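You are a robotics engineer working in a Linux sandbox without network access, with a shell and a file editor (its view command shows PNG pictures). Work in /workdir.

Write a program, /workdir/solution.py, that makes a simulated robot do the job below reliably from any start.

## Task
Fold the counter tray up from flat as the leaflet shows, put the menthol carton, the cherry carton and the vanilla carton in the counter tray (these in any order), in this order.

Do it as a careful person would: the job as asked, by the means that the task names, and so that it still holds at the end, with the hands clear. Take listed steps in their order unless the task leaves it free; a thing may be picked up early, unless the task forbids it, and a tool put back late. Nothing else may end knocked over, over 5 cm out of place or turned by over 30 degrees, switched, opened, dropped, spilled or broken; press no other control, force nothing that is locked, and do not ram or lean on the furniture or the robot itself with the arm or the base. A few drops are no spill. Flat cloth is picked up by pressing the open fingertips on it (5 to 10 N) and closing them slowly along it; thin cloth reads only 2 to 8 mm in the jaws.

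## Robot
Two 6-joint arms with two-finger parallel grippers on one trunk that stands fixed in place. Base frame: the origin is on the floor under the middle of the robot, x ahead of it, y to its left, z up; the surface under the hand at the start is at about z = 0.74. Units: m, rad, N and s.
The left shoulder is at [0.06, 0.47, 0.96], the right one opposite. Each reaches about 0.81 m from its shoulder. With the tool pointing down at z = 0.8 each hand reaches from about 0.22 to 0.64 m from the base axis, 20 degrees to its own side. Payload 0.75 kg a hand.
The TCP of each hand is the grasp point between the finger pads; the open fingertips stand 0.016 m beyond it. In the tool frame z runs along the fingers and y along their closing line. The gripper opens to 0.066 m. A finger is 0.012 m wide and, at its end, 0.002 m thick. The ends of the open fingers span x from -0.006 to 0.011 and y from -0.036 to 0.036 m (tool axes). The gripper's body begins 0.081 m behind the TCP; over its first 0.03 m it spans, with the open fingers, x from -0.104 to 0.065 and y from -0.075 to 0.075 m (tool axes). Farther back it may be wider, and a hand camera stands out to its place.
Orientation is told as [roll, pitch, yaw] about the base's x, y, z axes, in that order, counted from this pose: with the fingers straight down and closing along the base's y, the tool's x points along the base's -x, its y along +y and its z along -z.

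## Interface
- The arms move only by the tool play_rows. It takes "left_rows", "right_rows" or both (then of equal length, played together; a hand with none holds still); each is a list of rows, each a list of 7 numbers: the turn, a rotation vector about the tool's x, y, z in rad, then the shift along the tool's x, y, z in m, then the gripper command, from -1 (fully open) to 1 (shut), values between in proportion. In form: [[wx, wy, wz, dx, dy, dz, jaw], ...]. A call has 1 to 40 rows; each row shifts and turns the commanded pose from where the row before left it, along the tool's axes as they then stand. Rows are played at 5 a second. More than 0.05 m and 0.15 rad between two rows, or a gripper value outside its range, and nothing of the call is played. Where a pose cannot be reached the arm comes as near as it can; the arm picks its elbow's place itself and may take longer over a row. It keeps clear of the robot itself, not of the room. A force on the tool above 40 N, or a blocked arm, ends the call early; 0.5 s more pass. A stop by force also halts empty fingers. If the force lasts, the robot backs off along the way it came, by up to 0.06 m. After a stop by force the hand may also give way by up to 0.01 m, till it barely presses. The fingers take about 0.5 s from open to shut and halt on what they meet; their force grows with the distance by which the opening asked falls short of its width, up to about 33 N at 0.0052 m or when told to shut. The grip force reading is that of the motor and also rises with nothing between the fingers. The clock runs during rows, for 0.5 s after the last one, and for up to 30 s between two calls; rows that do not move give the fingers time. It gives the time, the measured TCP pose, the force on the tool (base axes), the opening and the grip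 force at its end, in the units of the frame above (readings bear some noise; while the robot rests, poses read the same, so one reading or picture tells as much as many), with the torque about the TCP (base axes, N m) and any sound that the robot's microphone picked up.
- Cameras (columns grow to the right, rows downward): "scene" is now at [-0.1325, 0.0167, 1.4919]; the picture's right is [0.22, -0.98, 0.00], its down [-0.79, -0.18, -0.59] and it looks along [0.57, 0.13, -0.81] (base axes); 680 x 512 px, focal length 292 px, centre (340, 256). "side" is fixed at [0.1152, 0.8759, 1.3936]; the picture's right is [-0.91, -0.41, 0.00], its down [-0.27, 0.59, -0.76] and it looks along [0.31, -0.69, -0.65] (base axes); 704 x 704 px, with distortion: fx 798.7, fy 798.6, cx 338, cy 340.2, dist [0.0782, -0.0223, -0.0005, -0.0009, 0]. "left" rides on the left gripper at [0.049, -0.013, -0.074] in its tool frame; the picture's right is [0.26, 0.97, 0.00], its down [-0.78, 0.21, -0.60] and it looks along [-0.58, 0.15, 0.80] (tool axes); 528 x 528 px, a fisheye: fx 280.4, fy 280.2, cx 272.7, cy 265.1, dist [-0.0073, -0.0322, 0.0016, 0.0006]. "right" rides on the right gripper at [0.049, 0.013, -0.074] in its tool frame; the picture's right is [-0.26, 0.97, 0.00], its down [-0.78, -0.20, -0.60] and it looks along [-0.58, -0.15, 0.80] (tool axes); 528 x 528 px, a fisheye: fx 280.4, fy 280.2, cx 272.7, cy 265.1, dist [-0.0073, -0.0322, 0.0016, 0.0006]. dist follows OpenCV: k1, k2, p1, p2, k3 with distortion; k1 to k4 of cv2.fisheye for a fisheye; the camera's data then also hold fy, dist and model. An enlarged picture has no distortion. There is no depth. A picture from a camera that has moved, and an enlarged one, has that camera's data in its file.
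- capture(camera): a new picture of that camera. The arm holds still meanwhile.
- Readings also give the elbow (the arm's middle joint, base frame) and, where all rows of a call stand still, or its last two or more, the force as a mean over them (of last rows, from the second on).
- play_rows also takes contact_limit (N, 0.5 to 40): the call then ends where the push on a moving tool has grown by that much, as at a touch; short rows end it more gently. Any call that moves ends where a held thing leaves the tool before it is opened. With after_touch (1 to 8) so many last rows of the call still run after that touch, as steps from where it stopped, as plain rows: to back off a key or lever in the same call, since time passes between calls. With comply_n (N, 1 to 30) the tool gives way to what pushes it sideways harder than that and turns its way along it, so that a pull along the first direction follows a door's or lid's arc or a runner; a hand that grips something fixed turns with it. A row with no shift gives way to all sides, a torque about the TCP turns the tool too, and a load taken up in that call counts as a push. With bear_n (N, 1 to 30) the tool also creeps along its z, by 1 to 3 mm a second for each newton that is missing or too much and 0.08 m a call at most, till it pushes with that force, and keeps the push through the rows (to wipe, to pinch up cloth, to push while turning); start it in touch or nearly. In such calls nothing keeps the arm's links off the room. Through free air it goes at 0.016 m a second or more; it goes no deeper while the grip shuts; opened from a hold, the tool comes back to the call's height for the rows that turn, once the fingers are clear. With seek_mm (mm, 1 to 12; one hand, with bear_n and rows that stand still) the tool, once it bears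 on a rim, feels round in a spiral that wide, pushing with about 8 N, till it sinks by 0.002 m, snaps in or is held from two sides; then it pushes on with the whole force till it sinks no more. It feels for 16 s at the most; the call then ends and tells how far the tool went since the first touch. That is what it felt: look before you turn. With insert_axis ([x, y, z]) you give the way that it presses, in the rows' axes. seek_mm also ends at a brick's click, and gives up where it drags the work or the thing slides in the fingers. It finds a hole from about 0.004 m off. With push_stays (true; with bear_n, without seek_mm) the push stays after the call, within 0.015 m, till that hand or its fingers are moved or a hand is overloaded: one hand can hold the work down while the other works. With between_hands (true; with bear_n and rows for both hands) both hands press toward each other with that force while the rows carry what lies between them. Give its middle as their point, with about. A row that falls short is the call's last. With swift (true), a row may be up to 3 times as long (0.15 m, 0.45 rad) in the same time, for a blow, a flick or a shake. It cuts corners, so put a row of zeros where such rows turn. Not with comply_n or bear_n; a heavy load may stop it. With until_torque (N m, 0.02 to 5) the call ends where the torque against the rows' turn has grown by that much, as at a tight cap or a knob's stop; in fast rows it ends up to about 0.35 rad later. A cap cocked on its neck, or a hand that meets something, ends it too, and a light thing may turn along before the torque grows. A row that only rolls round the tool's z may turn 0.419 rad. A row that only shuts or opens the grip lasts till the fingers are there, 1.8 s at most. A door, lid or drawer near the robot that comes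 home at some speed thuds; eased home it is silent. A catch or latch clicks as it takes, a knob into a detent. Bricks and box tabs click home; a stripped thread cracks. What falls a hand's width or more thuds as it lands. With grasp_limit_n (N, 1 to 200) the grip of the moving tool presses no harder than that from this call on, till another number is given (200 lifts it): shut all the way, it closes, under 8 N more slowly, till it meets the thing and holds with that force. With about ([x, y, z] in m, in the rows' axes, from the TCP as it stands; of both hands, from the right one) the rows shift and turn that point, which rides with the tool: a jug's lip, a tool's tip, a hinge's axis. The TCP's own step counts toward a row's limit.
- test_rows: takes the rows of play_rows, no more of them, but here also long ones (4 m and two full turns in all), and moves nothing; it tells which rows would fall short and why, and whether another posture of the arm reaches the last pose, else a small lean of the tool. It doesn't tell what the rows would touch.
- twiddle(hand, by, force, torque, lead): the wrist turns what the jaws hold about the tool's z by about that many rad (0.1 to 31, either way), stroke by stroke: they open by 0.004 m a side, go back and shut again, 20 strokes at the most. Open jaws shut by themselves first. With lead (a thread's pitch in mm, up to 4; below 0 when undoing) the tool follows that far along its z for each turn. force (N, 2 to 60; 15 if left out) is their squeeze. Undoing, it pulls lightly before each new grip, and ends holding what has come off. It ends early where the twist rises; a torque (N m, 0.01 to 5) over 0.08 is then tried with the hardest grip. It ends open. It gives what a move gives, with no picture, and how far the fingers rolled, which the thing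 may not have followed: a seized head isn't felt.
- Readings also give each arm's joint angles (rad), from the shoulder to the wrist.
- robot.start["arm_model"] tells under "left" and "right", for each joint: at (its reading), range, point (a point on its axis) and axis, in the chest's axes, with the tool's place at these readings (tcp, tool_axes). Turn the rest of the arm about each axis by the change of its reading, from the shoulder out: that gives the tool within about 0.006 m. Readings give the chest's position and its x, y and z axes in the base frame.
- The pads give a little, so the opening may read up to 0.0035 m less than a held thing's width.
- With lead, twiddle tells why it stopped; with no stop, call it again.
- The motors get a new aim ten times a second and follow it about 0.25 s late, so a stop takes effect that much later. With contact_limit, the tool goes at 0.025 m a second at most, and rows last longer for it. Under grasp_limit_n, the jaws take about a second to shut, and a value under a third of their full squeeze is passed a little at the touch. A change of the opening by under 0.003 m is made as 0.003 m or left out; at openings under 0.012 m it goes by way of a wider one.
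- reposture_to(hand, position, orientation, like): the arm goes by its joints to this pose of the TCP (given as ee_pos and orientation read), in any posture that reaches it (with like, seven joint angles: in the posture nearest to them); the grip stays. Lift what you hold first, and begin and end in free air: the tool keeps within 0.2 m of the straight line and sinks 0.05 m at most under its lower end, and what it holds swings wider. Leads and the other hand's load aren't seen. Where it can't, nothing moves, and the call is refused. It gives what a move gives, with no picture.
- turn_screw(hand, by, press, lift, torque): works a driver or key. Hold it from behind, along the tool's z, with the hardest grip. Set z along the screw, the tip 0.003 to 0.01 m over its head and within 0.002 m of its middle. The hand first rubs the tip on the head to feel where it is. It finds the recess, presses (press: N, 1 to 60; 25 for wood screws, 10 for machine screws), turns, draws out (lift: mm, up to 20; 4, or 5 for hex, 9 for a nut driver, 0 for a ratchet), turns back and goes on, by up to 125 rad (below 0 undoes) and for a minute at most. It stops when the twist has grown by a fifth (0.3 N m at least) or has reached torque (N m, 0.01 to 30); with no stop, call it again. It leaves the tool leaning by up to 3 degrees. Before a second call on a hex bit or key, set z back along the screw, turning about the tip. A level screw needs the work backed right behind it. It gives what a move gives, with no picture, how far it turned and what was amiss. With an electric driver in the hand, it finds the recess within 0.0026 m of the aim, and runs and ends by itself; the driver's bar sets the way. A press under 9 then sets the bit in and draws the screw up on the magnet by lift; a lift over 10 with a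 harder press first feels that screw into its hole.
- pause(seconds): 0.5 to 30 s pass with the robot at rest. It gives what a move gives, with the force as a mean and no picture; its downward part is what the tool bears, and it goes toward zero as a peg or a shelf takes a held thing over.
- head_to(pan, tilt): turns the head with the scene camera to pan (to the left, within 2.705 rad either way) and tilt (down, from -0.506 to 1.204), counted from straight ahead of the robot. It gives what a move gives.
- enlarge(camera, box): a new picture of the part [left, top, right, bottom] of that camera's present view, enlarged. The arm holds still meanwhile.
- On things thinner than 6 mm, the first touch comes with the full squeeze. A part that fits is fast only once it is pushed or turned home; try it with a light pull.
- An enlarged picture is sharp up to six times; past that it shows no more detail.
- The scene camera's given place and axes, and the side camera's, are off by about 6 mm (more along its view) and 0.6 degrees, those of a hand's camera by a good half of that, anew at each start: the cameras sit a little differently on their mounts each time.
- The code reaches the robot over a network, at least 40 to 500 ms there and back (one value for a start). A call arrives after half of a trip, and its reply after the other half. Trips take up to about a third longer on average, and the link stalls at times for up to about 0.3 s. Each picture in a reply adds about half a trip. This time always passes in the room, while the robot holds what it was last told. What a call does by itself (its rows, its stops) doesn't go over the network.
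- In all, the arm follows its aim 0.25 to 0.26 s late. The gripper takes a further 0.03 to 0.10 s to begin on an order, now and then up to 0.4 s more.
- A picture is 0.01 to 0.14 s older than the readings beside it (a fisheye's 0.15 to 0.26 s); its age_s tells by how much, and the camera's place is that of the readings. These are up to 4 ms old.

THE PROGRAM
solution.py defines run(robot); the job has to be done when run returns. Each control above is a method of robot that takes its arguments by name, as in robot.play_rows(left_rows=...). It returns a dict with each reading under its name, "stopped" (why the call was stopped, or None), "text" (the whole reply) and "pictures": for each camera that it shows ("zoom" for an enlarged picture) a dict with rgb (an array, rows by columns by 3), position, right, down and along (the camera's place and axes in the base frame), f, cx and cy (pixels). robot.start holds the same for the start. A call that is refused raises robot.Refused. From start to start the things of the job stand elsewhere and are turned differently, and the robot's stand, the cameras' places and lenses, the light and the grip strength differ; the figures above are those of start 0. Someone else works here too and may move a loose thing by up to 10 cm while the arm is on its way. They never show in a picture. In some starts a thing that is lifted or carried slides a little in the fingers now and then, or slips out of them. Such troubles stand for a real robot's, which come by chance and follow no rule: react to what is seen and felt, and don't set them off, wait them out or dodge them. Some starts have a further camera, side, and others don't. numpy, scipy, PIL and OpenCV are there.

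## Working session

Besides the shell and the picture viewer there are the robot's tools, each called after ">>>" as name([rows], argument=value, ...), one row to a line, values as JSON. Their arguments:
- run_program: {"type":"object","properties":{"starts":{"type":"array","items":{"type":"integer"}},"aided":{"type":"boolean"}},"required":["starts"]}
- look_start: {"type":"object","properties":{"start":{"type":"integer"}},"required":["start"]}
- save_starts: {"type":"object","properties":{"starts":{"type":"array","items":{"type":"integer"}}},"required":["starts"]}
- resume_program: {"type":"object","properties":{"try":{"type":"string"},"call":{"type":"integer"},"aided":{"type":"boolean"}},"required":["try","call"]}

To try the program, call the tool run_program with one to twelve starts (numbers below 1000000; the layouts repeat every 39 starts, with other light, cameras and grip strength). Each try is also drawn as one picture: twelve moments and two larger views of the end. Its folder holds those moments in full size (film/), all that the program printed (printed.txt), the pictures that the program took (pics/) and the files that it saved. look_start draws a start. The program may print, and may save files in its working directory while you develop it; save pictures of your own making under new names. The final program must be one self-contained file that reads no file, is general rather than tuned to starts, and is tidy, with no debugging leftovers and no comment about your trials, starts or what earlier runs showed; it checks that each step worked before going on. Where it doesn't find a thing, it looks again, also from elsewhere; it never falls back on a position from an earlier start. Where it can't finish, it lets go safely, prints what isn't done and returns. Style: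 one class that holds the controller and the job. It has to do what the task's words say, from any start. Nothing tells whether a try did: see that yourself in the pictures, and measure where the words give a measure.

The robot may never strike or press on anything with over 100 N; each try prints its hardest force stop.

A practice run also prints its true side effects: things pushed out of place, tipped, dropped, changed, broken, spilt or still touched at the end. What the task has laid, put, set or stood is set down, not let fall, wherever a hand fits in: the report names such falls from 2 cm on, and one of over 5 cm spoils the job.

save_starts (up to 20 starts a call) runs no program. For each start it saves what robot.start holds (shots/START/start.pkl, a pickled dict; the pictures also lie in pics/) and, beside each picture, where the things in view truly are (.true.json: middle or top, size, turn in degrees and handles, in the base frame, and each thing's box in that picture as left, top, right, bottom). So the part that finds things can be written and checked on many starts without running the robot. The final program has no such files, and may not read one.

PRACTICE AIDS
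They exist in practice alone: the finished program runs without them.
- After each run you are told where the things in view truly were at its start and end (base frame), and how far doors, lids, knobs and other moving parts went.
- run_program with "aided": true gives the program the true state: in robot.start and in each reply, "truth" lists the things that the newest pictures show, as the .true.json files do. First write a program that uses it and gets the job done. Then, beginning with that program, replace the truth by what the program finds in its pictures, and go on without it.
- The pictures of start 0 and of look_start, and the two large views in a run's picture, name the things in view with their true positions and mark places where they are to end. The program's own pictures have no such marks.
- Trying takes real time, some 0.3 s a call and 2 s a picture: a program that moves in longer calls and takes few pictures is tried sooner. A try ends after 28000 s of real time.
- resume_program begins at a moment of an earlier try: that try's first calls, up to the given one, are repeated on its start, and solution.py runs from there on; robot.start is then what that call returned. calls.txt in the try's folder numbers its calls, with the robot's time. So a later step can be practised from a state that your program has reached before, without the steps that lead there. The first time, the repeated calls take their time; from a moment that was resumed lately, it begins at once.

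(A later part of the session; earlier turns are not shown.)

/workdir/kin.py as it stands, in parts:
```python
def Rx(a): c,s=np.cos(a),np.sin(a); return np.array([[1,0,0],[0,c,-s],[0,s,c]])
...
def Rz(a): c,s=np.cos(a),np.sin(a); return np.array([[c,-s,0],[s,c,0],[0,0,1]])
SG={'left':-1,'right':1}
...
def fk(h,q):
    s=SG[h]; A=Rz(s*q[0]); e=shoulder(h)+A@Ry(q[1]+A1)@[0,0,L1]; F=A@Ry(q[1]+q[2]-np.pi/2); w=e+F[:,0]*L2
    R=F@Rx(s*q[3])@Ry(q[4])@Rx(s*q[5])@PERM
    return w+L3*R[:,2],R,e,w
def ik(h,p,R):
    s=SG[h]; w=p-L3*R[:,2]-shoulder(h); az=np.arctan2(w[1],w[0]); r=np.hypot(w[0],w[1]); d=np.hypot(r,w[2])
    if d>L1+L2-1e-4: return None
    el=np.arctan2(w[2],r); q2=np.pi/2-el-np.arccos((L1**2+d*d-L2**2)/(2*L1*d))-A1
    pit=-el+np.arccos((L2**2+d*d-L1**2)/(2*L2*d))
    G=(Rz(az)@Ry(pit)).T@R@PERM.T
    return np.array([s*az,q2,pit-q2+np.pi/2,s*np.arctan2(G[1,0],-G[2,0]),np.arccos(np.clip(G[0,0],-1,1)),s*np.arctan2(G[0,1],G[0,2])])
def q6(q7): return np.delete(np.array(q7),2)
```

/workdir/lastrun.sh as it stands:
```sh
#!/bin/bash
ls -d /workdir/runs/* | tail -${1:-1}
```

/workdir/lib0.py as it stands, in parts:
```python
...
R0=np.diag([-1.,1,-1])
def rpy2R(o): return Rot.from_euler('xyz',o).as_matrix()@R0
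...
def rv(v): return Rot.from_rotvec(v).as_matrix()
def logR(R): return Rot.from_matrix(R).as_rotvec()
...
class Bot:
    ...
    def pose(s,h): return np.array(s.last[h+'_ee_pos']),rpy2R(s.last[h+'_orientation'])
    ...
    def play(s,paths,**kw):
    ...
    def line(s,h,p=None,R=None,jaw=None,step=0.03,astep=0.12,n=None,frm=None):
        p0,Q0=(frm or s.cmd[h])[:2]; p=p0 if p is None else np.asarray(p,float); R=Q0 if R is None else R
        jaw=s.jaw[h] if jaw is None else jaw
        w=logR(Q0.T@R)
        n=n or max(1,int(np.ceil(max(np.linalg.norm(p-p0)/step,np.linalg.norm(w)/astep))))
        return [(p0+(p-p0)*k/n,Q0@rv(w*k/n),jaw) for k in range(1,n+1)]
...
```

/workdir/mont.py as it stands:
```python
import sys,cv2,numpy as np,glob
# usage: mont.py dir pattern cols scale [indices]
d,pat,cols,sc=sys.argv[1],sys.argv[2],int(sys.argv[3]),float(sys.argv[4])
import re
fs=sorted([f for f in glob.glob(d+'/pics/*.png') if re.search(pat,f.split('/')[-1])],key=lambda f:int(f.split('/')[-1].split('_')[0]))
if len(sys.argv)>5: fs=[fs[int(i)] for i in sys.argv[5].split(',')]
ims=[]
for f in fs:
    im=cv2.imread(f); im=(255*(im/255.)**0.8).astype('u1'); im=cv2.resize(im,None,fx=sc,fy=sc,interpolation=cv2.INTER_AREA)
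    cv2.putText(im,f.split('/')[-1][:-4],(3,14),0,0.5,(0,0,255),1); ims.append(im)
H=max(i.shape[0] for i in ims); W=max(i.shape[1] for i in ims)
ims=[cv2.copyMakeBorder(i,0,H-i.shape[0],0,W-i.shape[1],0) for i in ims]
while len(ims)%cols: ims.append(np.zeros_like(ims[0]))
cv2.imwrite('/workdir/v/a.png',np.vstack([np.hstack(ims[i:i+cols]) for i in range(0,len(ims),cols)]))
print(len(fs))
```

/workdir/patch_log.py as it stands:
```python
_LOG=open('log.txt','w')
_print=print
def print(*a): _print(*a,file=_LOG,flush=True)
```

View /workdir/v/a.png

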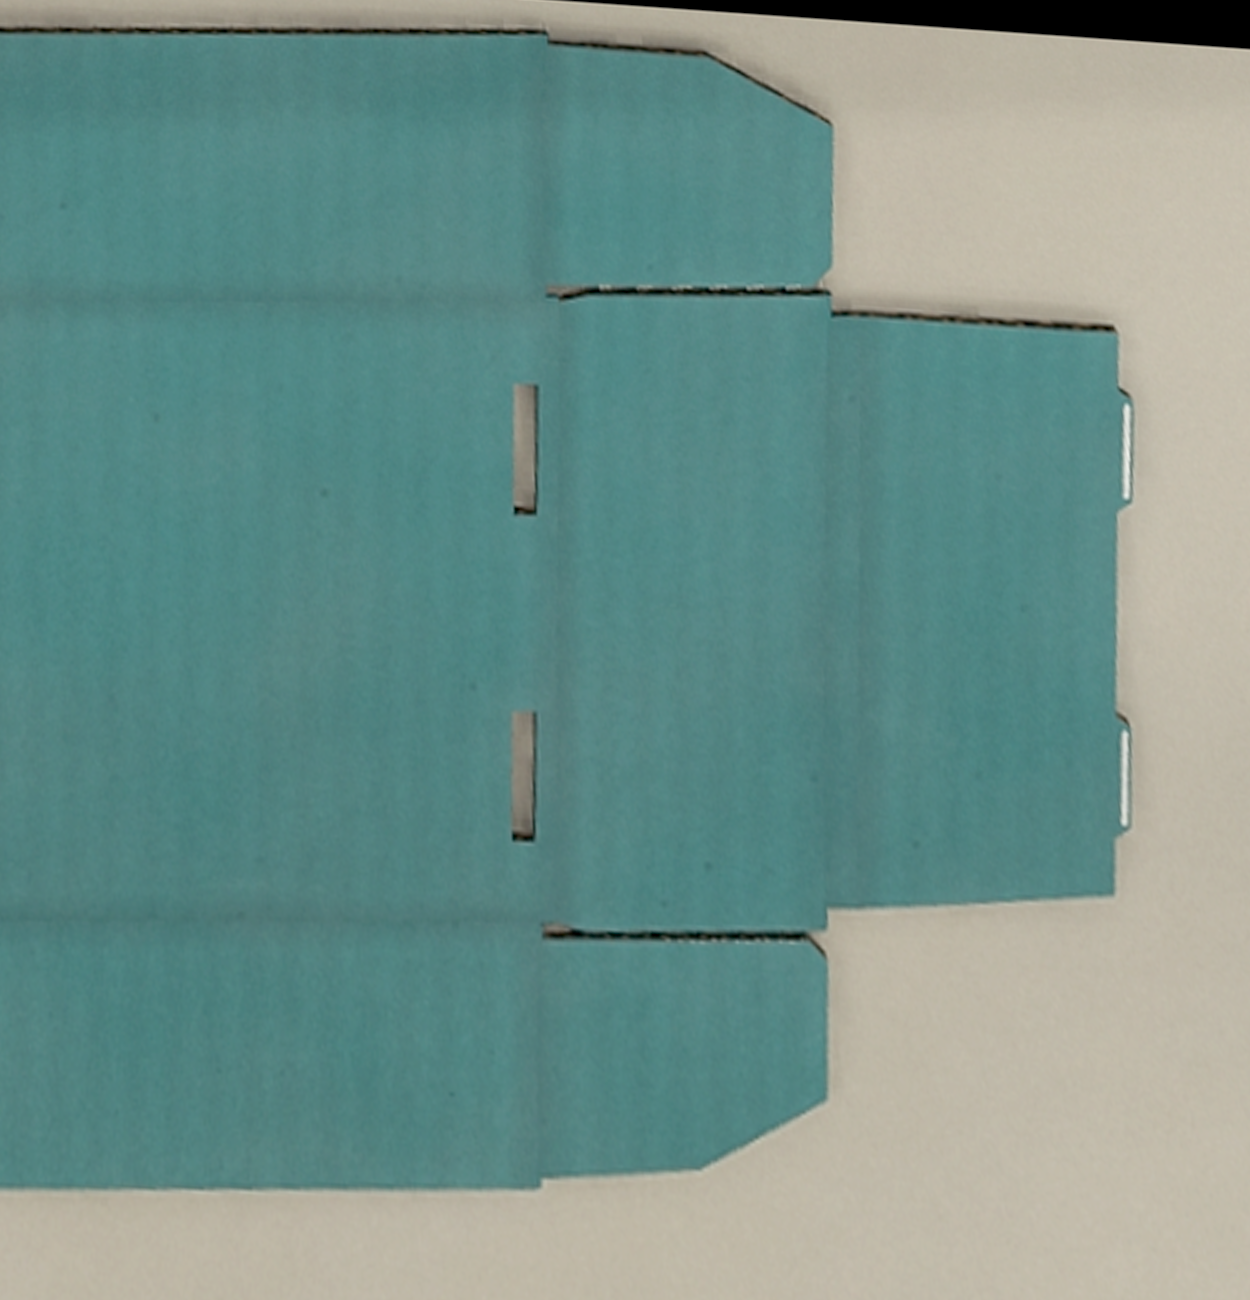

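```bash
cd /workdir; cat > vis0.py <<'E'
import cv2
from scipy import ndimage as ndi
def cam_of(pic):
    return np.array(pic['position'],float), Rot.from_matrix(np.column_stack([pic['right'],pic['down'],pic['along']])).as_matrix()
def proj(pic,X):
    """camera-frame points to pixels"""
    f=pic['f']; fy=pic.get('fy',f); m=pic.get('model')
    if m=='fisheye':
        r=np.hypot(X[:,0],X[:,1])+1e-12; th=np.arctan2(r,X[:,2]); k=pic['dist']; t2=th*th
        s=th*(1+t2*(k[0]+t2*(k[1]+t2*(k[2]+t2*k[3]))))/r
        x,y=X[:,0]*s,X[:,1]*s
    else:
        x,y=X[:,0]/X[:,2],X[:,1]/X[:,2]
        if m=='radial':
            k=pic['dist']; r2=x*x+y*y; s=1+k[0]*r2+k[1]*r2*r2+k[4]*r2**3
            x,y=x*s+2*k[2]*x*y+k[3]*(r2+2*x*x),y*s+k[2]*(r2+2*y*y)+2*k[3]*x*y
    return np.column_stack([pic['cx']+f*x,pic['cy']+fy*y])
QUAD=np.array([(0,115),(112.45,115),(112.45,113),(144,111),(168.9,97.3),(168.9,68.3),(168.9,59.3),(226,56.3),(226,0)])/1000
SLOT=np.array([(106.2,19.8),(106.2,45.4),(110.8,45.4),(110.8,19.8),(106.2,19.8)])/1000
def outline(step=0.004):
    P=[];N=[]
    for poly,sg in ((QUAD,1),(SLOT,-1)):
        for a,b in zip(poly[:-1],poly[1:]):
            L=np.linalg.norm(b-a); n=int(L/step)
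            d=(b-a)/L
            for k in range(n):
                p=a+(b-a)*(k+0.5)/n
                if p[0]>0.225 and 0.018<p[1]<0.047: continue
                for su in(1,-1):
                    for sv in(1,-1):
                        P.append([su*p[0],sv*p[1],0.003]); N.append([-su*d[1]*sg,sv*d[0]*sg,0])
    return np.array(P),np.array(N)
def samp(im,uv): return ndi.map_coordinates(im,[uv[...,1],uv[...,0]],order=1,mode='constant',cval=np.nan)
def fit_flat(pic,c,Rc,ranges=(30,20,12,8,5,4,3,3),dbg=None):
    """camera pose (c,Rc) in the tray frame"""
    rgb=pic['rgb'].astype('f4'); T=cv2.GaussianBlur(rgb[...,1]-rgb[...,0],(0,0),0.8); L=cv2.GaussianBlur(rgb.mean(2),(0,0),0.8)
    P,N=outline()
    lvl=np.percentile(T[T>15],50) if (T>15).sum()>100 else 30; tab=np.percentile(L,80)
    for rg in ranges:
        X=(P-c)@Rc; uv=proj(pic,X); tn=np.cross(N,[0,0,1]); t=proj(pic,(P+tn*1e-3-c)@Rc)-uv; t/=np.linalg.norm(t,axis=1)[:,None]
        n=np.column_stack([t[:,1],-t[:,0]]); n*=np.sign(((proj(pic,(P+N*1e-3-c)@Rc)-uv)*n).sum(1))[:,None]
        s=np.arange(-rg-4,rg+4.1,0.5); S=uv[:,None]+s[None,:,None]*n[:,None]
        a=samp(T,S); l=samp(L,S)
        g=np.nan_to_num(a[:,6:-10]-a[:,10:-6]); ok=(a[:,:-16]>0.5*lvl)&(np.maximum(l[:,16:],l[:,13:-3])>0.6*tab)
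        g=g*ok; ss=s[8:-8]
        k=np.argmax(g*(1-0.3*np.abs(ss)/rg),1); i=np.arange(len(k)); good=(g[i,k]>0.35*lvl)&(k>0)&(k<len(ss)-1)&(X[:,2]>0.25*np.linalg.norm(X,axis=1))
        km=np.clip(k,2,len(ss)-3); ww=np.stack([g[i,km+d] for d in range(-2,3)],1); ww=np.maximum(ww-0.6*ww.max(1,keepdims=True),0)+1e-9
        off=ss[km]+0.5*(ww*np.arange(-2,3)).sum(1)/ww.sum(1)
        tgt=uv+off[:,None]*n
        for it in range(3):
            res=lambda d:((proj(pic,(P[good]-c-d[:3])@(rv(d[3:])@Rc))-tgt[good])*n[good]).sum(1)
            r=res(np.zeros(6)); J=np.column_stack([(res(np.eye(6)[j]*1e-5)-r)/1e-5 for j in range(6)])
            sc=max(0.5,rg/5); w=1/(1+(r/sc)**2)
            H=J.T@(J*w[:,None])/sc**2+np.diag([1/0.01**2]*3+[1/0.05**2]*3)
            d=-np.linalg.solve(H,J.T@(w*r)/sc**2); c=c+d[:3]; Rc=rv(d[3:])@Rc
    if dbg is not None:
        im=pic['rgb'][...,::-1].copy()
        for p,g_ in zip(proj(pic,(P-c)@Rc),good): cv2.circle(im,tuple(np.round(p).astype(int).tolist()),1,(0,0,255) if g_ else (255,0,0),-1)
        dbg.append(im)
    return c,Rc,int((np.abs(r)<1.2).sum()),float(np.median(np.abs(r))),np.sqrt(np.diag(np.linalg.inv(H)))
E
cat > an1.py <<'E'
for f in ('lib0.py','kin.py','vis0.py'): exec(open(f).read())
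import sys
poses=pickle.load(open('poses.pkl','rb')); res={}
for st in (33,21):
    out=pickle.load(open(f'runs/010_start{st}/out.pkl','rb')); x,y,a=poses[st]; C=np.array([x,y,0.74]); T=Rz(a); dbg=[]
    for rec in out['data']:
        if 'pic' not in rec: continue
        h=rec['h']; pic=rec['pic']; c,Rc=cam_of(pic)
        c2,R2,n,med,sd=fit_flat(pic,T.T@(c-C),T.T@Rc,dbg=dbg)
        c2=C+T@c2; R2=T@R2
        p=np.array(rec['read'][h+'_ee_pos']); R=rpy2R(rec['read'][h+'_orientation']); D=R2@Rc.T
        p2=c2+D@(p-c)
        rec['true']=(p2,D@R,n,sd); rec.pop('pic')
        if st==33: print(h[0],n,f'{med:.2f}',np.round(sd[:3]*1e3,1),'dp',np.round((p2-p)*1e3,1),'dR tool',np.round(np.degrees(R.T@logR(D)),1),'q',np.round(q6(rec['read'][h+'_joint angles']),2))
    res[st]=out['data']
    if st==33: cv2.imwrite('v/a.png',np.vstack([np.hstack([cv2.resize(i,None,fx=.66,fy=.66,interpolation=cv2.INTER_AREA) for i in dbg[k:k+16:4]]) for k in (0,16,32)]))
pickle.dump(res,open('cal.pkl','wb'))
E
python3 an1.py | awk 'NR%2==1'
```

```text
r 128 0.04 [0.2 0.5 0.4] dp [-0.9  1.2 -0. ] dR tool [-0.1 -2.4 -0.1] q [0.72 0.64 1.57 0.44 0.51 0.46]
r 246 0.07 [0.1 0.3 0.1] dp [-2.8  9.5  2.6] dR tool [ 1.8 -0.5  0. ] q [ 0.82  0.48  1.71 -0.27  0.74 -0.89]
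r 130 0.03 [1.4 0.9 0.6] dp [-2.8  5.8  4. ] dR tool [ 1.5 -1.1  0.2] q [ 0.88  0.65  1.36  0.01  0.67 -0.42]
r 112 0.03 [0.2 0.6 0.2] dp [-1.   8.2 -0.1] dR tool [ 2.1 -0.2  0.6] q [ 0.86  0.57  1.5  -0.06  1.15 -0.82]
r 144 0.15 [0.3 0.5 0.2] dp [-1.8  2.1 -1.4] dR tool [-0.5 -2.8  0.2] q [0.86 0.76 1.2  0.26 0.94 0.78]
r 152 0.07 [0.2 0.6 0.2] dp [-1.4  4.4  1. ] dR tool [-0.9 -2.3  0.5] q [ 0.81  0.67  1.31 -0.02  1.01  1.09]
r 170 0.03 [0.3 0.6 0.2] dp [-2.5  2.3  0.3] dR tool [-1.8 -1.   0.2] q [0.76 0.63 1.48 0.3  0.74 1.61]
r 146 0.14 [0.2 0.4 0.3] dp [-2.4  5.8  1.2] dR tool [-0.3 -2.4  0.2] q [ 0.9   0.45  1.71 -0.08  0.8   0.74]
r 133 0.07 [0.4 0.3 0.3] dp [-3.9  6.8  0. ] dR tool [-0.1 -3.   0.1] q [ 1.03  0.61  1.45 -0.29  0.99  0.76]
r 142 0.03 [0.5 0.7 0.4] dp [-4.3  5.4  0.2] dR tool [-2.3 -0.6  0.4] q [ 1.01  0.52  1.49 -0.1   1.11  2.13]
r 186 0.05 [0.3 0.2 0.3] dp [-4.7  9.3  1.6] dR tool [ 0.5 -2.1  0.1] q [ 1.05  0.51  1.72 -0.41  0.72  0.26]
r 124 0.06 [0.3 0.5 0.2] dp [-2.3  4.6  1.3] dR tool [-1.4 -2.1  0.3] q [ 0.8   0.55  1.57 -0.17  0.92  1.27]
r 118 0.03 [0.8 1.  0.9] dp [-1.2  1.4  1.8] dR tool [ 1.4 -1.5  0.1] q [ 0.82  0.74  1.22  0.26  0.73 -0.47]
r 189 0.10 [0.2 0.3 0.1] dp [-9.1  4.1 -0.3] dR tool [-1.7  1.1 -0.3] q [ 1.07  0.71  1.48 -0.37  0.57  2.69]
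l 221 0.07 [0.3 0.4 0.3] dp [-6.4  3.7 10.1] dR tool [1.  1.1 1.6] q [0.85 0.51 1.5  0.16 1.17 0.52]
l 130 0.04 [0.4 0.7 0.4] dp [-3.  -0.4  9.3] dR tool [-0.9  0.7  0.7] q [0.88 0.4  1.9  0.06 0.6  1.99]
l 180 0.08 [0.2 0.5 0.2] dp [0.4 9.8 7.9] dR tool [ 1.6 -0.3  1.2] q [ 0.88  0.7   1.27 -0.17  0.98 -0.84]
l 198 0.17 [0.3 0.4 0.1] dp [-5.1  2.6  9.3] dR tool [0.1 1.9 1.4] q [0.87 0.83 1.02 0.12 1.19 1.31]
l 196 0.10 [0.2 0.5 0.2] dp [2.4 8.7 9.5] dR tool [ 1.9 -0.6  1.7] q [ 0.81  0.87  0.91  0.22  1.35 -0.72]
l 174 0.09 [0.2 0.4 0.2] dp [-6.   9.   6.4] dR tool [0.6 0.2 0.9] q [ 0.69  0.41  1.81  0.28  0.54 -0.18]
l 250 0.07 [0.1 0.3 0.2] dp [2.1 9.2 8.5] dR tool [ 0.8 -1.   1. ] q [ 0.66  0.35  1.89  0.52  0.85 -1.23]
l 185 0.05 [0.2 0.4 0.1] dp [-0.8  9.9  8.5] dR tool [ 1.1 -0.4  1. ] q [ 0.68  0.48  1.68  0.1   0.77 -0.92]
l 202 0.13 [0.2 0.5 0.2] dp [-3.3  5.9 10.1] dR tool [1.6 0.7 1.2] q [ 0.56  0.55  1.51  0.33  0.98 -0.09]
l 147 0.03 [0.5 0.6 0.5] dp [-4.2  0.  10. ] dR tool [-0.8  1.2  0.8] q [0.92 0.41 1.81 0.09 0.7  1.71]
l 181 0.09 [0.1 0.3 0.2] dp [-4.  11.   5.1] dR tool [0.5 0.3 0.8] q [ 0.84  0.51  1.76  0.26  0.46 -0.25]
l 169 0.07 [0.2 0.5 0.1] dp [-1.7  8.6  8.9] dR tool [1.7 0.  1.3] q [ 0.87  0.65  1.48 -0.11  0.99 -0.55]
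l 143 0.07 [0.3 0.5 0.2] dp [-6.7  6.8  6.6] dR tool [0.9 0.8 1.2] q [ 0.8   0.54  1.47 -0.04  0.88  0.32]
l 199 0.09 [0.3 0.7 0.3] dp [0.9 9.4 7.6] dR tool [ 1.8 -0.5  1.5] q [ 0.91  0.74  1.09 -0.17  1.13 -0.88]
```

View /workdir/v/a.png

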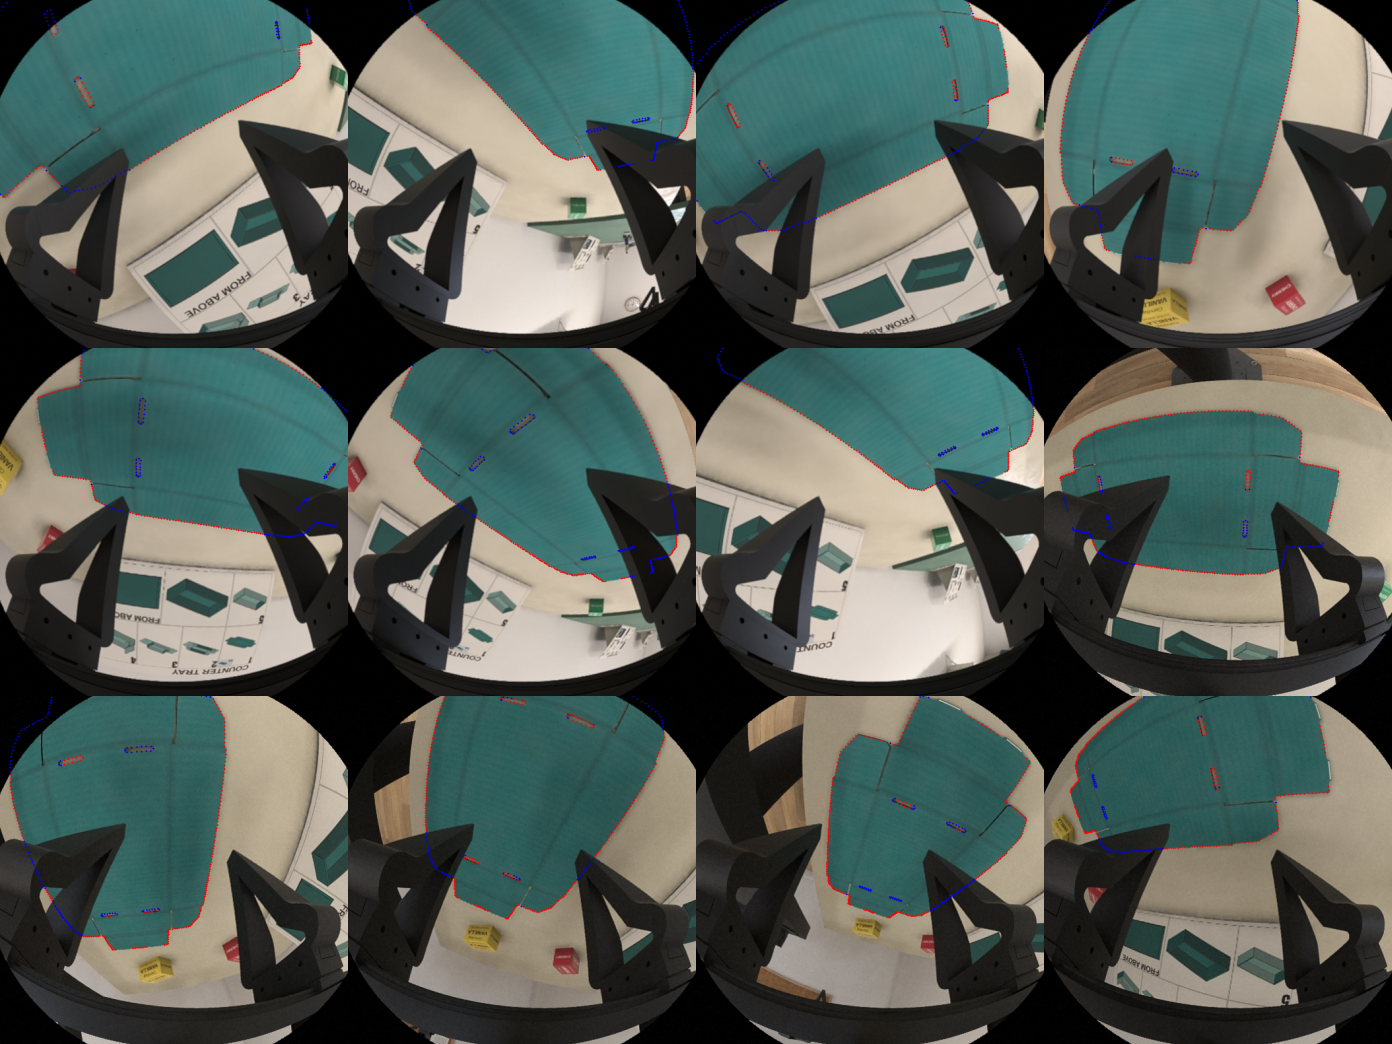

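```bash
cd /workdir; cat > an2.py <<'E'
for f in ('lib0.py','kin.py','vis0.py'): exec(open(f).read())
from scipy.optimize import least_squares
res=pickle.load(open('cal.pkl','rb'))
def jac(h,q):
    p,R,_,_=fk(h,q); J=[]
    for j in range(6):
        p2,R2,_,_=fk(h,q+np.eye(6)[j]*1e-6); J.append(np.r_[p2-p,logR(R2@R.T)]/1e-6)
    return np.array(J).T
def grav(h,q):
    def E(q):
        p,R,e,w=fk(h,q); return 9.81*(0.8*e[2]*0.6+0.9*(e[2]+w[2])/2+0.9*(w+0.085*R[:,2]-0.012*R[:,0])[2])
    return np.array([(E(q+np.eye(6)[j]*1e-6)-E(q))/1e-6 for j in range(6)])
for st,data in res.items():
  for h in SG:
    recs=[r for r in data if r['h']==h and 'true' in r and r['true'][2]>90 and r['true'][3][:3].max()<1.0e-3]
    Q=[ik(h,np.array(r['read'][h+'_ee_pos']),rpy2R(r['read'][h+'_orientation'])) for r in recs]
    G=[grav(h,q) for q in Q]
    S=[np.clip((ik(h,*r['cmd'])-q)/0.004,-1,1) for r,q in zip(recs,Q)]
    for mode in range(3):
        def f(x):
            o=[]
            for r,q,g,s in zip(recs,Q,G,S):
                p,R,_,_=fk(h,q+x[:6]-(mode>0)*x[12:18]*g-(mode>1)*x[18:24]*s)
                p=p+R@x[6:9]; R=R@rv(x[9:12]); 
                o+=[*(r['true'][0]-p)/0.0005,*logR(r['true'][1]@R.T)/0.002]
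            return np.r_[o,x/np.r_[[0.03]*6,[0.003]*3,[0.008]*3,[0.03]*6,[0.01]*6]]
        s=least_squares(f,np.zeros(24)); r=s.fun[:-24].reshape(-1,6)
        print(st,h,len(recs),mode,'rms mm',np.round(r[:,:3].std(0)*0.5,2),'deg',np.round(np.degrees(r[:,3:].std(0)*0.002),2))
    x=s.x; print('   off',np.round(np.degrees(x[:6]),2),'cam',np.round(x[6:9]*1e3,1),np.round(np.degrees(x[9:12]),2),'flex',np.round(np.degrees(x[12:18]),2),'bl',np.round(np.degrees(x[18:]),2),'meanG',np.round(np.mean(G,0),2))
    recs=[r for r in data if r['h']==h]
    qc=np.array([ik(h,*r['cmd']) for r in recs]); qm=np.array([ik(h,np.array(r['read'][h+'_ee_pos']),rpy2R(r['read'][h+'_orientation'])) for r in recs])
    dq=np.diff(qm,axis=0); e=(qc-qm)[1:]
    for j in range(6):
        a=e[dq[:,j]>0.008,j]; b_=e[dq[:,j]<-0.008,j]
        print(f'     j{j} +: {a.mean()*1e3:.1f}±{a.std()*1e3:.1f}  -: {b_.mean()*1e3:.1f}±{b_.std()*1e3:.1f}',end='')
    print()
    tau=np.array([jac(h,q).T@np.r_[r['read'][h+'_force'],r['read'][h+'_wrist_torque']] for r,q in zip(recs,qm)]); e=qc-qm
    print('    k',[np.round(np.polyfit(e[:,j],tau[:,j],1),2) for j in range(6)],[round(np.corrcoef(e[:,j],tau[:,j])[0,1],2) for j in range(6)])
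E
python3 an2.py
```

```text
33 left 28 0 rms mm [0.85 0.6  0.63] deg [0.1  0.26 0.11]
33 left 28 1 rms mm [0.87 0.55 0.64] deg [0.09 0.24 0.1 ]
33 left 28 2 rms mm [0.86 0.54 0.61] deg [0.09 0.24 0.1 ]
   off [-0.71 -0.21  0.49  1.7   0.6  -2.68] cam [  6.    0.3 -10.2] [0.08 0.13 0.19] flex [-0.    0.04 -0.15 -0.63 -0.49  1.18] bl [-0.02  0.02  0.02 -0.01  0.02  0.03] meanG [ 0.   -8.25 -3.61  0.06 -0.17 -0.01]
     j0 +: 2.9±2.3  -: -1.7±1.8     j1 +: 8.7±2.6  -: -26.8±4.5     j2 +: 11.7±3.8  -: -0.3±5.1     j3 +: 8.4±7.5  -: 1.6±5.0     j4 +: -2.4±3.4  -: -10.5±3.2     j5 +: 4.2±5.7  -: -4.1±6.2
    k [array([-60.37,   0.06]), array([8.8 , 0.53]), array([-298.82,    1.73]), array([-2.88,  0.01]), array([152.15,   0.95]), array([ 0.67, -0.  ])] [np.float64(-0.41), np.float64(0.22), np.float64(-0.86), np.float64(-0.14), np.float64(0.49), np.float64(0.11)]
33 right 27 0 rms mm [1.32 1.41 0.85] deg [0.28 0.25 0.16]
33 right 27 1 rms mm [1.16 1.41 0.89] deg [0.29 0.2  0.15]
33 right 27 2 rms mm [1.1  1.26 0.81] deg [0.29 0.2  0.16]
   off [ 1.11  1.13  0.17 -1.75 -2.41  2.44] cam [-0.7 -1.4 -4.7] [-0.16 -0.3   0.17] flex [-0.   -0.12  0.18  0.23 -1.25 -2.76] bl [-0.03 -0.    0.08  0.33 -0.01  0.06] meanG [ 0.   -8.57 -3.64 -0.06 -0.17 -0.01]
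     j0 +: 4.8±1.4  -: -1.1±2.0     j1 +: 8.1±1.9  -: -30.1±7.5     j2 +: 9.9±5.6  -: -8.4±3.9     j3 +: 8.2±4.6  -: 4.5±4.1     j4 +: 3.7±5.1  -: -6.7±4.7     j5 +: -0.2±3.9  -: -4.5±2.8
    k [array([-79.29,   0.19]), array([4.33, 0.33]), array([-258.68,    0.66]), array([ 4.68, -0.01]), array([48.46,  0.46]), array([-0.01,  0.  ])] [np.float64(-0.56), np.float64(0.07), np.float64(-0.9), np.float64(0.13), np.float64(0.21), np.float64(-0.0)]
21 left 28 0 rms mm [0.73 0.82 0.48] deg [0.13 0.29 0.13]
21 left 28 1 rms mm [0.8  0.75 0.43] deg [0.15 0.26 0.13]
21 left 28 2 rms mm [0.7  0.67 0.45] deg [0.15 0.27 0.11]
   off [-0.03 -0.2  -0.49  0.68 -0.25  3.53] cam [-3.3 -0.   5.4] [-0.06 -0.05 -0.25] flex [-0.    0.02  0.13 -0.26 -0.43 -1.53] bl [-0.1   0.01  0.01 -0.06  0.02  0.01] meanG [ 0.   -8.72 -3.73  0.04 -0.18 -0.01]
     j0 +: 4.5±2.6  -: -0.6±1.7     j1 +: 12.9±8.1  -: -26.9±5.6     j2 +: 8.8±5.9  -: -1.3±13.2     j3 +: 2.5±4.8  -: -4.1±7.1     j4 +: -3.3±7.9  -: -7.1±4.9     j5 +: 8.6±7.3  -: -1.0±4.6
    k [array([-45.89,   0.04]), array([10.19,  0.52]), array([-140.51,    0.48]), array([-4.19, -0.01]), array([45.38,  0.19]), array([0.65, 0.  ])] [np.float64(-0.3), np.float64(0.21), np.float64(-0.52), np.float64(-0.21), np.float64(0.14), np.float64(0.13)]
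21 right 24 0 rms mm [0.97 0.97 0.76] deg [0.22 0.19 0.13]
21 right 24 1 rms mm [0.87 1.01 0.76] deg [0.22 0.18 0.12]
21 right 24 2 rms mm [0.87 0.8  0.73] deg [0.22 0.19 0.13]
   off [ 1.03  1.04 -0.28 -2.48 -0.65 -2.06] cam [-0.   1.7  0.5] [-0.19 -0.17 -0.15] flex [-0.   -0.1   0.09  0.27 -0.76 -1.18] bl [0.07 0.   0.06 0.09 0.   0.04] meanG [ 0.   -7.76 -3.43 -0.05 -0.16 -0.01]
     j0 +: 2.2±2.2  -: -2.5±2.2     j1 +: 11.8±1.8  -: -26.8±3.5     j2 +: 6.7±3.5  -: -9.9±3.9     j3 +: 8.2±6.1  -: 3.6±5.2     j4 +: 2.2±3.9  -: -4.4±5.2     j5 +: 0.6±5.3  -: -9.5±6.9
    k [array([-58.65,  -0.06]), array([-10.54,   0.13]), array([-248.9 ,   -0.12]), array([-1.76, -0.01]), array([70.72,  0.27]), array([-1.09, -0.  ])] [np.float64(-0.39), np.float64(-0.21), np.float64(-0.92), np.float64(-0.08), np.float64(0.29), np.float64(-0.18)]
```

```bash
cd /workdir
cat > e8.py <<'E'
def run(robot):
    b=Bot(robot); out=[]
    for P,tilt in (([0.36,0.1,0.82],0.1),([0.45,0.13,0.82],0.5),([0.35,0.28,0.85],0)):
        P={h:np.array(P)*[1,-SG[h],1] for h in SG}; R={h:Rx(SG[h]*tilt)@R0 for h in SG}
        b.play({h:b.line(h,P[h],R[h],1) for h in SG})
        q0={h:ik(h,*b.cmd[h]) for h in SG}
        seq=list(range(0,-50,-5))+list(range(-50,30,5))+list(range(30,-15,-5))+[-15]*4+[20]*4+[-30]*4
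        for d in seq:
            qc={h:q0[h]+d*1e-3*np.array([-0.5*1,1,1,1,1,1]) for h in SG}
            b.play({h:[(*fk(h,qc[h])[:2],1)] for h in SG})
            out.append((d,{h:(qc[h],ik(h,*b.pose(h)),q6(b.last[h+'_joint angles']),b.last[h+'_force'],q0[h]) for h in SG}))
    pickle.dump(out,open('out.pkl','wb'))
E
cat patch_log.py lib0.py kin.py e8.py > solution.py
```

```text
(no output)
```

>>> run_program(starts=[33])

```text
start 33: the program crashed; ended at 41 s after 45 calls; force stops 0; side effects: none; picture: runs/011_start33/film.png
truly, at the start (base frame, m): counter tray middle [0.383, 0.014, 0.741], turned 88.0 degrees; menthol carton middle [0.546, 0.413, 0.762], turned -117.0 degrees; counter tray inside top [0.379, 0.014, 0.743], turned 88.0 degrees; cherry carton middle [0.604, -0.29, 0.762], turned 134.0 degrees; vanilla carton middle [0.396, -0.309, 0.762], turned -142.0 degrees; counter tray right wall top middle [0.388, 0.186, 0.741], turned to 0.0 degrees (shut 90.0, open 0.0); counter tray right outer wall middle [0.387, 0.156, 0.741], turned to 0.0 degrees (shut 90.0, open 0.0); counter tray right inner wall middle [0.389, 0.216, 0.741], turned to 0.0 degrees (shut 90.0, open 0.0); counter tray right back ear middle [0.3, 0.156, 0.741], turned to 0.0 degrees (shut 90.0, open 0.0); counter tray right front ear middle [0.474, 0.151, 0.741], turned to 0.0 degrees (shut 90.0, open 0.0); counter tray back wall middle [0.295, 0.016, 0.741], turned to 0.0 degrees (shut 90.0, open 0.0); counter tray front wall middle [0.472, 0.012, 0.741], turned to 0.0 degrees (shut 90.0, open 0.0); counter tray left inner wall middle [0.378, -0.188, 0.741], turned to 0.0 degrees (shut 90.0, open 0.0); counter tray left wall top middle [0.379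, -0.158, 0.741], turned to 0.0 degrees (shut 90.0, open 0.0); counter tray left outer wall middle [0.38, -0.129, 0.741], turned to 0.0 degrees (shut 90.0, open 0.0); counter tray left back ear middle [0.293, -0.123, 0.741], turned to 0.0 degrees (shut 90.0, open 0.0)
truly, at the end (base frame, m): counter tray middle [0.383, 0.014, 0.741], turned 88.0 degrees; menthol carton middle [0.546, 0.413, 0.762], turned -117.0 degrees; counter tray inside top [0.379, 0.014, 0.743], turned 88.0 degrees; cherry carton middle [0.604, -0.29, 0.762], turned 134.0 degrees; vanilla carton middle [0.396, -0.309, 0.762], turned -142.0 degrees; counter tray left outer wall middle [0.38, -0.129, 0.741], turned to 0.0 degrees (shut 90.0, open 0.0); counter tray right outer wall middle [0.387, 0.156, 0.741], turned to 0.0 degrees (shut 90.0, open 0.0); counter tray left wall top middle [0.379, -0.158, 0.741], turned to 0.0 degrees (shut 90.0, open 0.0); counter tray left back ear middle [0.293, -0.123, 0.741], turned to 0.0 degrees (shut 90.0, open 0.0); counter tray right back ear middle [0.3, 0.156, 0.741], turned to 0.0 degrees (shut 90.0, open 0.0); counter tray right wall top middle [0.388, 0.186, 0.741], turned to 0.0 degrees (shut 90.0, open 0.0); counter tray left inner wall middle [0.378, -0.188, 0.741], turned to 0.0 degrees (shut 90.0, open 0.0); counter tray right inner wall middle [0.389, 0.216, 0.741], turned to 0.0 degrees (shut 90.0, open 0.0); counter tray back wall middle [0.295, 0.016, 0.741], turned to 0.0 degrees (shut 90.0, open 0.0); counter tray left front ear middle [0.466, -0.128, 0.741], turned to 0.0 degrees (shut 90.0, open 0.0); counter tray right front ear middle [0.474, 0.151, 0.741], turned to 0.0 degrees (shut 90.0, open 0.0)
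truly, parts that move: counter tray right wall top turns from 90 (shut) to 0 (open) degrees: 0 at the start, 0 to 0 on the way, 0 at the end; counter tray right outer wall turns from 90 (shut) to 0 (open) degrees: 0 at the start, 0 to 0 on the way, 0 at the end; counter tray right inner wall turns from 90 (shut) to 0 (open) degrees: 0 at the start, 0 to 0 on the way, 0 at the end; counter tray right back ear turns from 90 (shut) to 0 (open) degrees: 0 at the start, 0 to 0 on the way, 0 at the end; counter tray right front ear turns from 90 (shut) to 0 (open) degrees: 0 at the start, 0 to 0 on the way, 0 at the end; counter tray back wall turns from 90 (shut) to 0 (open) degrees: 0 at the start, 0 to 0 on the way, 0 at the end; counter tray front wall turns from 90 (shut) to 0 (open) degrees: 0 at the start, 0 to 0 on the way, 0 at the end; counter tray left inner wall turns from 90 (shut) to 0 (open) degrees: 0 at the start, 0 to 0 on the way, 0 at the end
Traceback (most recent call last):
  File "solution.py", line 97, in run
    b.play({h:[(*fk(h,qc[h])[:2],1)] for h in SG})
    ~~~~~~^^^^^^^^^^^^^^^^^^^^^^^^^^^^^^^^^^^^^^^^
  File "solution.py", line 43, in play
    r=s.upd(s.r.play_rows(**{h+'_rows':rr[i:i+40] for h,rr in rows.items()},**kw))
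            ~~~~~~~~~~~~~^^^^^^^^^^^^^^^^^^^^^^^^^^^^^^^^^^^^^^^^^^^^^^^^^^^^^^^^
Refused: row 1 steps farther than a row can; nothing moved
```

```bash
cd /workdir; d=$(./lastrun.sh); cat $d/log.txt; python3 - <<E
import pickle,numpy as np
np.set_printoptions(precision=1,suppress=True,linewidth=200,floatmode='fixed')
out=pickle.load(open('$d/out.pkl','rb'))
n=len(out)//3
for i in range(n):
    d=out[i][0]
    f=lambda k,h,js:' '.join(f'{v:5.1f}' for v in ((out[k*n+i][1][h][0]-out[k*n+i][1][h][1])*1e3)[js])
    print(f'{d:4d}',f(0,'left',slice(0,6)),'|',f(0,'right',slice(0,6)),'|',f(1,'right',slice(1,3)),'|',f(2,'right',slice(1,3)),'|',out[i][1]['right'][3][2])
E
```

```text
Traceback (most recent call last):
  File "<stdin>", line 3, in <module>
FileNotFoundError: [Errno 2] No such file or directory: '/workdir/runs/011_start33/out.pkl'
```

```bash
cd /workdir; sed -i 's/b.play({h:\[(\*fk(h,qc\[h\])\[:2\],1)\] for h in SG})/b.play({h:b.line(h,*fk(h,qc[h])[:2],step=0.04) for h in SG})/' e8.py; echo "    robot.head_to(pan=2.5,tilt=-0.4)" >> e8.py; cat patch_log.py lib0.py kin.py e8.py > solution.py
```

```text
(no output)
```

>>> run_program(starts=[33])

```text
start 33: the program ran to its end; ended at 133 s after 145 calls; force stops 0; side effects: none; picture: runs/012_start33/film.png
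truly, at the start (base frame, m): counter tray middle [0.383, 0.014, 0.741], turned 88.0 degrees; menthol carton middle [0.546, 0.413, 0.762], turned -117.0 degrees; counter tray inside top [0.379, 0.014, 0.743], turned 88.0 degrees; cherry carton middle [0.604, -0.29, 0.762], turned 134.0 degrees; vanilla carton middle [0.396, -0.309, 0.762], turned -142.0 degrees; counter tray right wall top middle [0.388, 0.186, 0.741], turned to 0.0 degrees (shut 90.0, open 0.0); counter tray right outer wall middle [0.387, 0.156, 0.741], turned to 0.0 degrees (shut 90.0, open 0.0); counter tray right inner wall middle [0.389, 0.216, 0.741], turned to 0.0 degrees (shut 90.0, open 0.0); counter tray right back ear middle [0.3, 0.156, 0.741], turned to 0.0 degrees (shut 90.0, open 0.0); counter tray right front ear middle [0.474, 0.151, 0.741], turned to 0.0 degrees (shut 90.0, open 0.0); counter tray back wall middle [0.295, 0.016, 0.741], turned to 0.0 degrees (shut 90.0, open 0.0); counter tray front wall middle [0.472, 0.012, 0.741], turned to 0.0 degrees (shut 90.0, open 0.0); counter tray left inner wall middle [0.378, -0.188, 0.741], turned to 0.0 degrees (shut 90.0, open 0.0); counter tray left wall top middle [0.379, -0.158, 0.741], turned to 0.0 degrees (shut 90.0, open 0.0); counter tray left outer wall middle [0.38, -0.129, 0.741], turned to 0.0 degrees (shut 90.0, open 0.0); counter tray left back ear middle [0.293, -0.123, 0.741], turned to 0.0 degrees (shut 90.0, open 0.0)
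truly, at the end (base frame, m): counter tray middle [0.383, 0.014, 0.741], turned 88.0 degrees; menthol carton middle [0.546, 0.413, 0.762], turned -117.0 degrees; counter tray inside top [0.379, 0.014, 0.743], turned 88.0 degrees; cherry carton middle [0.604, -0.29, 0.762], turned 134.0 degrees; vanilla carton middle [0.396, -0.309, 0.762], turned -142.0 degrees; counter tray right inner wall middle [0.389, 0.216, 0.741], turned to 0.0 degrees (shut 90.0, open 0.0); counter tray left inner wall middle [0.378, -0.188, 0.741], turned to 0.0 degrees (shut 90.0, open 0.0); counter tray right wall top middle [0.388, 0.186, 0.741], turned to 0.0 degrees (shut 90.0, open 0.0); counter tray left wall top middle [0.379, -0.158, 0.741], turned to 0.0 degrees (shut 90.0, open 0.0); counter tray right outer wall middle [0.387, 0.156, 0.741], turned to 0.0 degrees (shut 90.0, open 0.0); counter tray right back ear middle [0.3, 0.156, 0.741], turned to 0.0 degrees (shut 90.0, open 0.0); counter tray left outer wall middle [0.38, -0.129, 0.741], turned to 0.0 degrees (shut 90.0, open 0.0); counter tray left back ear middle [0.293, -0.123, 0.741], turned to 0.0 degrees (shut 90.0, open 0.0); counter tray right front ear middle [0.474, 0.151, 0.741], turned to 0.0 degrees (shut 90.0, open 0.0); counter tray left front ear middle [0.466, -0.128, 0.741], turned to 0.0 degrees (shut 90.0, open 0.0); counter tray back wall middle [0.295, 0.016, 0.741], turned to 0.0 degrees (shut 90.0, open 0.0)
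truly, parts that move: counter tray right wall top turns from 90 (shut) to 0 (open) degrees: 0 at the start, 0 to 0 on the way, 0 at the end; counter tray right outer wall turns from 90 (shut) to 0 (open) degrees: 0 at the start, 0 to 0 on the way, 0 at the end; counter tray right inner wall turns from 90 (shut) to 0 (open) degrees: 0 at the start, 0 to 0 on the way, 0 at the end; counter tray right back ear turns from 90 (shut) to 0 (open) degrees: 0 at the start, 0 to 0 on the way, 0 at the end; counter tray right front ear turns from 90 (shut) to 0 (open) degrees: 0 at the start, 0 to 0 on the way, 0 at the end; counter tray back wall turns from 90 (shut) to 0 (open) degrees: 0 at the start, 0 to 0 on the way, 0 at the end; counter tray front wall turns from 90 (shut) to 0 (open) degrees: 0 at the start, 0 to 0 on the way, 0 at the end; counter tray left inner wall turns from 90 (shut) to 0 (open) degrees: 0 at the start, 0 to 0 on the way, 0 at the end
```

```bash
cd /workdir; d=$(./lastrun.sh); cat $d/log.txt; python3 - <<E
import pickle,numpy as np
out=pickle.load(open('$d/out.pkl','rb'))
n=len(out)//3
for i in range(n):
    d=out[i][0]
    f=lambda k,h,js:' '.join(f'{v:.0f}' for v in ((out[k*n+i][1][h][0]-out[k*n+i][1][h][1])*1e3)[js])
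    print(f'{d}:',f(0,'left',slice(0,6)),'|',f(0,'right',slice(0,6)),'|',f(1,'right',slice(1,3)),'|',f(2,'right',slice(1,3)),'|',out[i][1]['right'][3][2])
E
```

```text
0: 2 10 6 7 -10 4 | 4 8 -3 10 -10 -2 | 10 4 | -20 9 | 1.3
-5: 2 4 3 2 -11 -2 | 3 5 -5 7 -8 -4 | 4 0 | -24 5 | 0.8
-10: 2 -1 3 2 -13 -6 | 4 -1 -7 5 -5 -9 | -0 -6 | -20 -1 | -0.8
-15: 2 -6 -1 -0 -7 -7 | 2 -7 -5 7 -8 -11 | -5 -4 | -21 -5 | 0.0
-20: 2 -10 1 0 -10 -4 | 4 -11 -6 3 -5 -4 | -11 -4 | -25 -4 | -1.7
-25: 2 -15 -4 1 -4 -7 | 4 -15 -11 3 -4 0 | -16 2 | -24 -3 | -2.5
-30: 2 -20 -2 -1 -6 -5 | 1 -20 -4 10 -10 -8 | -21 -3 | -22 -6 | -2.8
-35: 0 -24 -4 6 -8 -10 | 3 -25 -3 4 -8 -5 | -26 -5 | -25 -2 | -2.9
-40: 0 -30 -0 4 -12 -9 | 4 -30 -4 3 -8 -6 | -31 -5 | -25 -3 | -4.1
-45: 2 -27 -5 2 -2 -8 | 5 -35 0 4 -13 -4 | -34 0 | -23 -3 | -4.1
-50: 3 -30 -2 2 -6 -7 | 4 -34 -2 6 -11 -11 | -33 -3 | -25 -4 | -5.0
-45: 0 -24 4 1 -1 0 | 2 -29 4 7 -4 -4 | -27 3 | -18 3 | -3.2
-40: -2 -18 2 2 4 6 | -2 -23 8 12 2 -5 | -22 8 | -13 8 | -1.8
-35: -3 -13 7 5 -2 1 | -3 -17 7 12 0 -2 | -17 13 | -8 12 | -1.7
-30: -4 -7 6 8 3 -3 | -2 -13 11 8 -5 -3 | -12 7 | -2 11 | -0.8
-25: -3 -2 5 5 3 3 | -1 -7 9 6 -3 -1 | -6 12 | 3 12 | 0.4
-20: -4 2 3 8 3 -0 | -3 -2 10 10 -0 -0 | -2 15 | 8 9 | 0.1
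-15: -2 8 4 3 1 2 | -2 3 12 8 -3 -3 | 4 9 | 12 9 | 1.8
-10: -3 12 7 6 -0 1 | -4 7 12 8 -2 -3 | 8 10 | 13 8 | 1.6
-5: -6 15 3 9 4 -6 | -5 11 10 12 1 -7 | 7 16 | 15 6 | 2.6
0: -4 13 6 4 3 -1 | -3 12 8 6 1 1 | 10 10 | 12 10 | 2.8
5: -4 15 3 5 4 -6 | -4 9 13 9 -6 1 | 11 10 | 10 11 | 2.0
10: -3 14 5 6 3 -3 | -5 10 10 11 1 -7 | 7 12 | 11 13 | 1.1
15: -2 13 7 3 -0 0 | -3 8 11 7 -3 -4 | 9 11 | 12 9 | 3.4
20: -2 13 3 2 2 4 | -2 12 8 6 1 -2 | 8 12 | 14 8 | 1.9
25: -2 14 5 3 2 5 | -3 11 8 4 2 1 | 10 12 | 14 12 | 2.1
30: -3 16 -1 4 6 4 | -3 11 8 9 1 2 | 10 14 | 14 10 | 1.9
25: -1 7 -3 3 -6 -6 | -0 4 2 3 -8 -3 | 4 9 | 8 5 | 1.8
20: 2 2 0 -0 -7 -5 | 2 -1 -1 1 -2 -7 | -2 4 | 3 0 | 0.1
15: 2 -3 -4 1 -4 1 | 3 -7 -1 6 -8 -7 | -6 -1 | -1 -6 | -0.5
10: 1 -8 -1 1 -7 -5 | 1 -10 -6 8 -6 -9 | -11 -5 | -5 -4 | -2.5
5: 3 -13 -3 -0 -6 -3 | 4 -14 -4 4 -7 -2 | -16 -4 | -10 -6 | -2.5
0: 2 -16 -5 -0 -7 -9 | 5 -20 -5 1 -7 -6 | -22 -5 | -15 -5 | -2.9
-5: 1 -23 -1 5 -10 -12 | 4 -25 -6 3 -5 -6 | -25 -7 | -20 -5 | -2.6
-10: 1 -27 -3 4 -7 -10 | 3 -29 -4 3 -8 -5 | -31 -5 | -22 -4 | -4.3
-15: 2 -31 2 1 -11 -5 | 1 -32 -3 11 -11 -12 | -30 -7 | -21 -6 | -5.1
-15: 2 -30 1 1 -9 -5 | 1 -31 -3 11 -9 -10 | -30 -6 | -21 -5 | -3.8
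-15: 2 -31 3 1 -11 -6 | 1 -31 -1 11 -11 -9 | -28 -6 | -20 -4 | -3.4
-15: 1 -30 4 2 -11 -7 | 1 -31 -0 10 -10 -9 | -28 -5 | -20 -3 | -3.8
20: -5 6 7 6 2 -1 | -4 5 12 12 1 -1 | 8 12 | 13 12 | 1.6
20: -3 6 6 4 3 -4 | -4 4 10 11 -0 -3 | 7 13 | 12 11 | 1.9
20: -2 6 4 2 3 -1 | -4 4 8 11 1 -2 | 6 12 | 12 9 | 1.9
20: -3 6 4 3 2 -2 | -4 4 9 12 -0 -4 | 7 11 | 11 10 | 2.0
-30: 1 -25 -8 1 -6 -12 | 3 -31 -7 2 -10 -8 | -34 -2 | -24 -7 | -4.7
-30: 0 -24 -7 2 -4 -12 | 2 -30 -5 3 -9 -9 | -34 -1 | -23 -6 | -4.4
-30: 0 -24 -6 2 -5 -13 | 3 -30 -5 1 -8 -8 | -33 -1 | -22 -5 | -3.9
-30: 0 -22 -7 2 -3 -10 | 2 -29 -4 3 -8 -9 | -32 -0 | -22 -5 | -3.5
```

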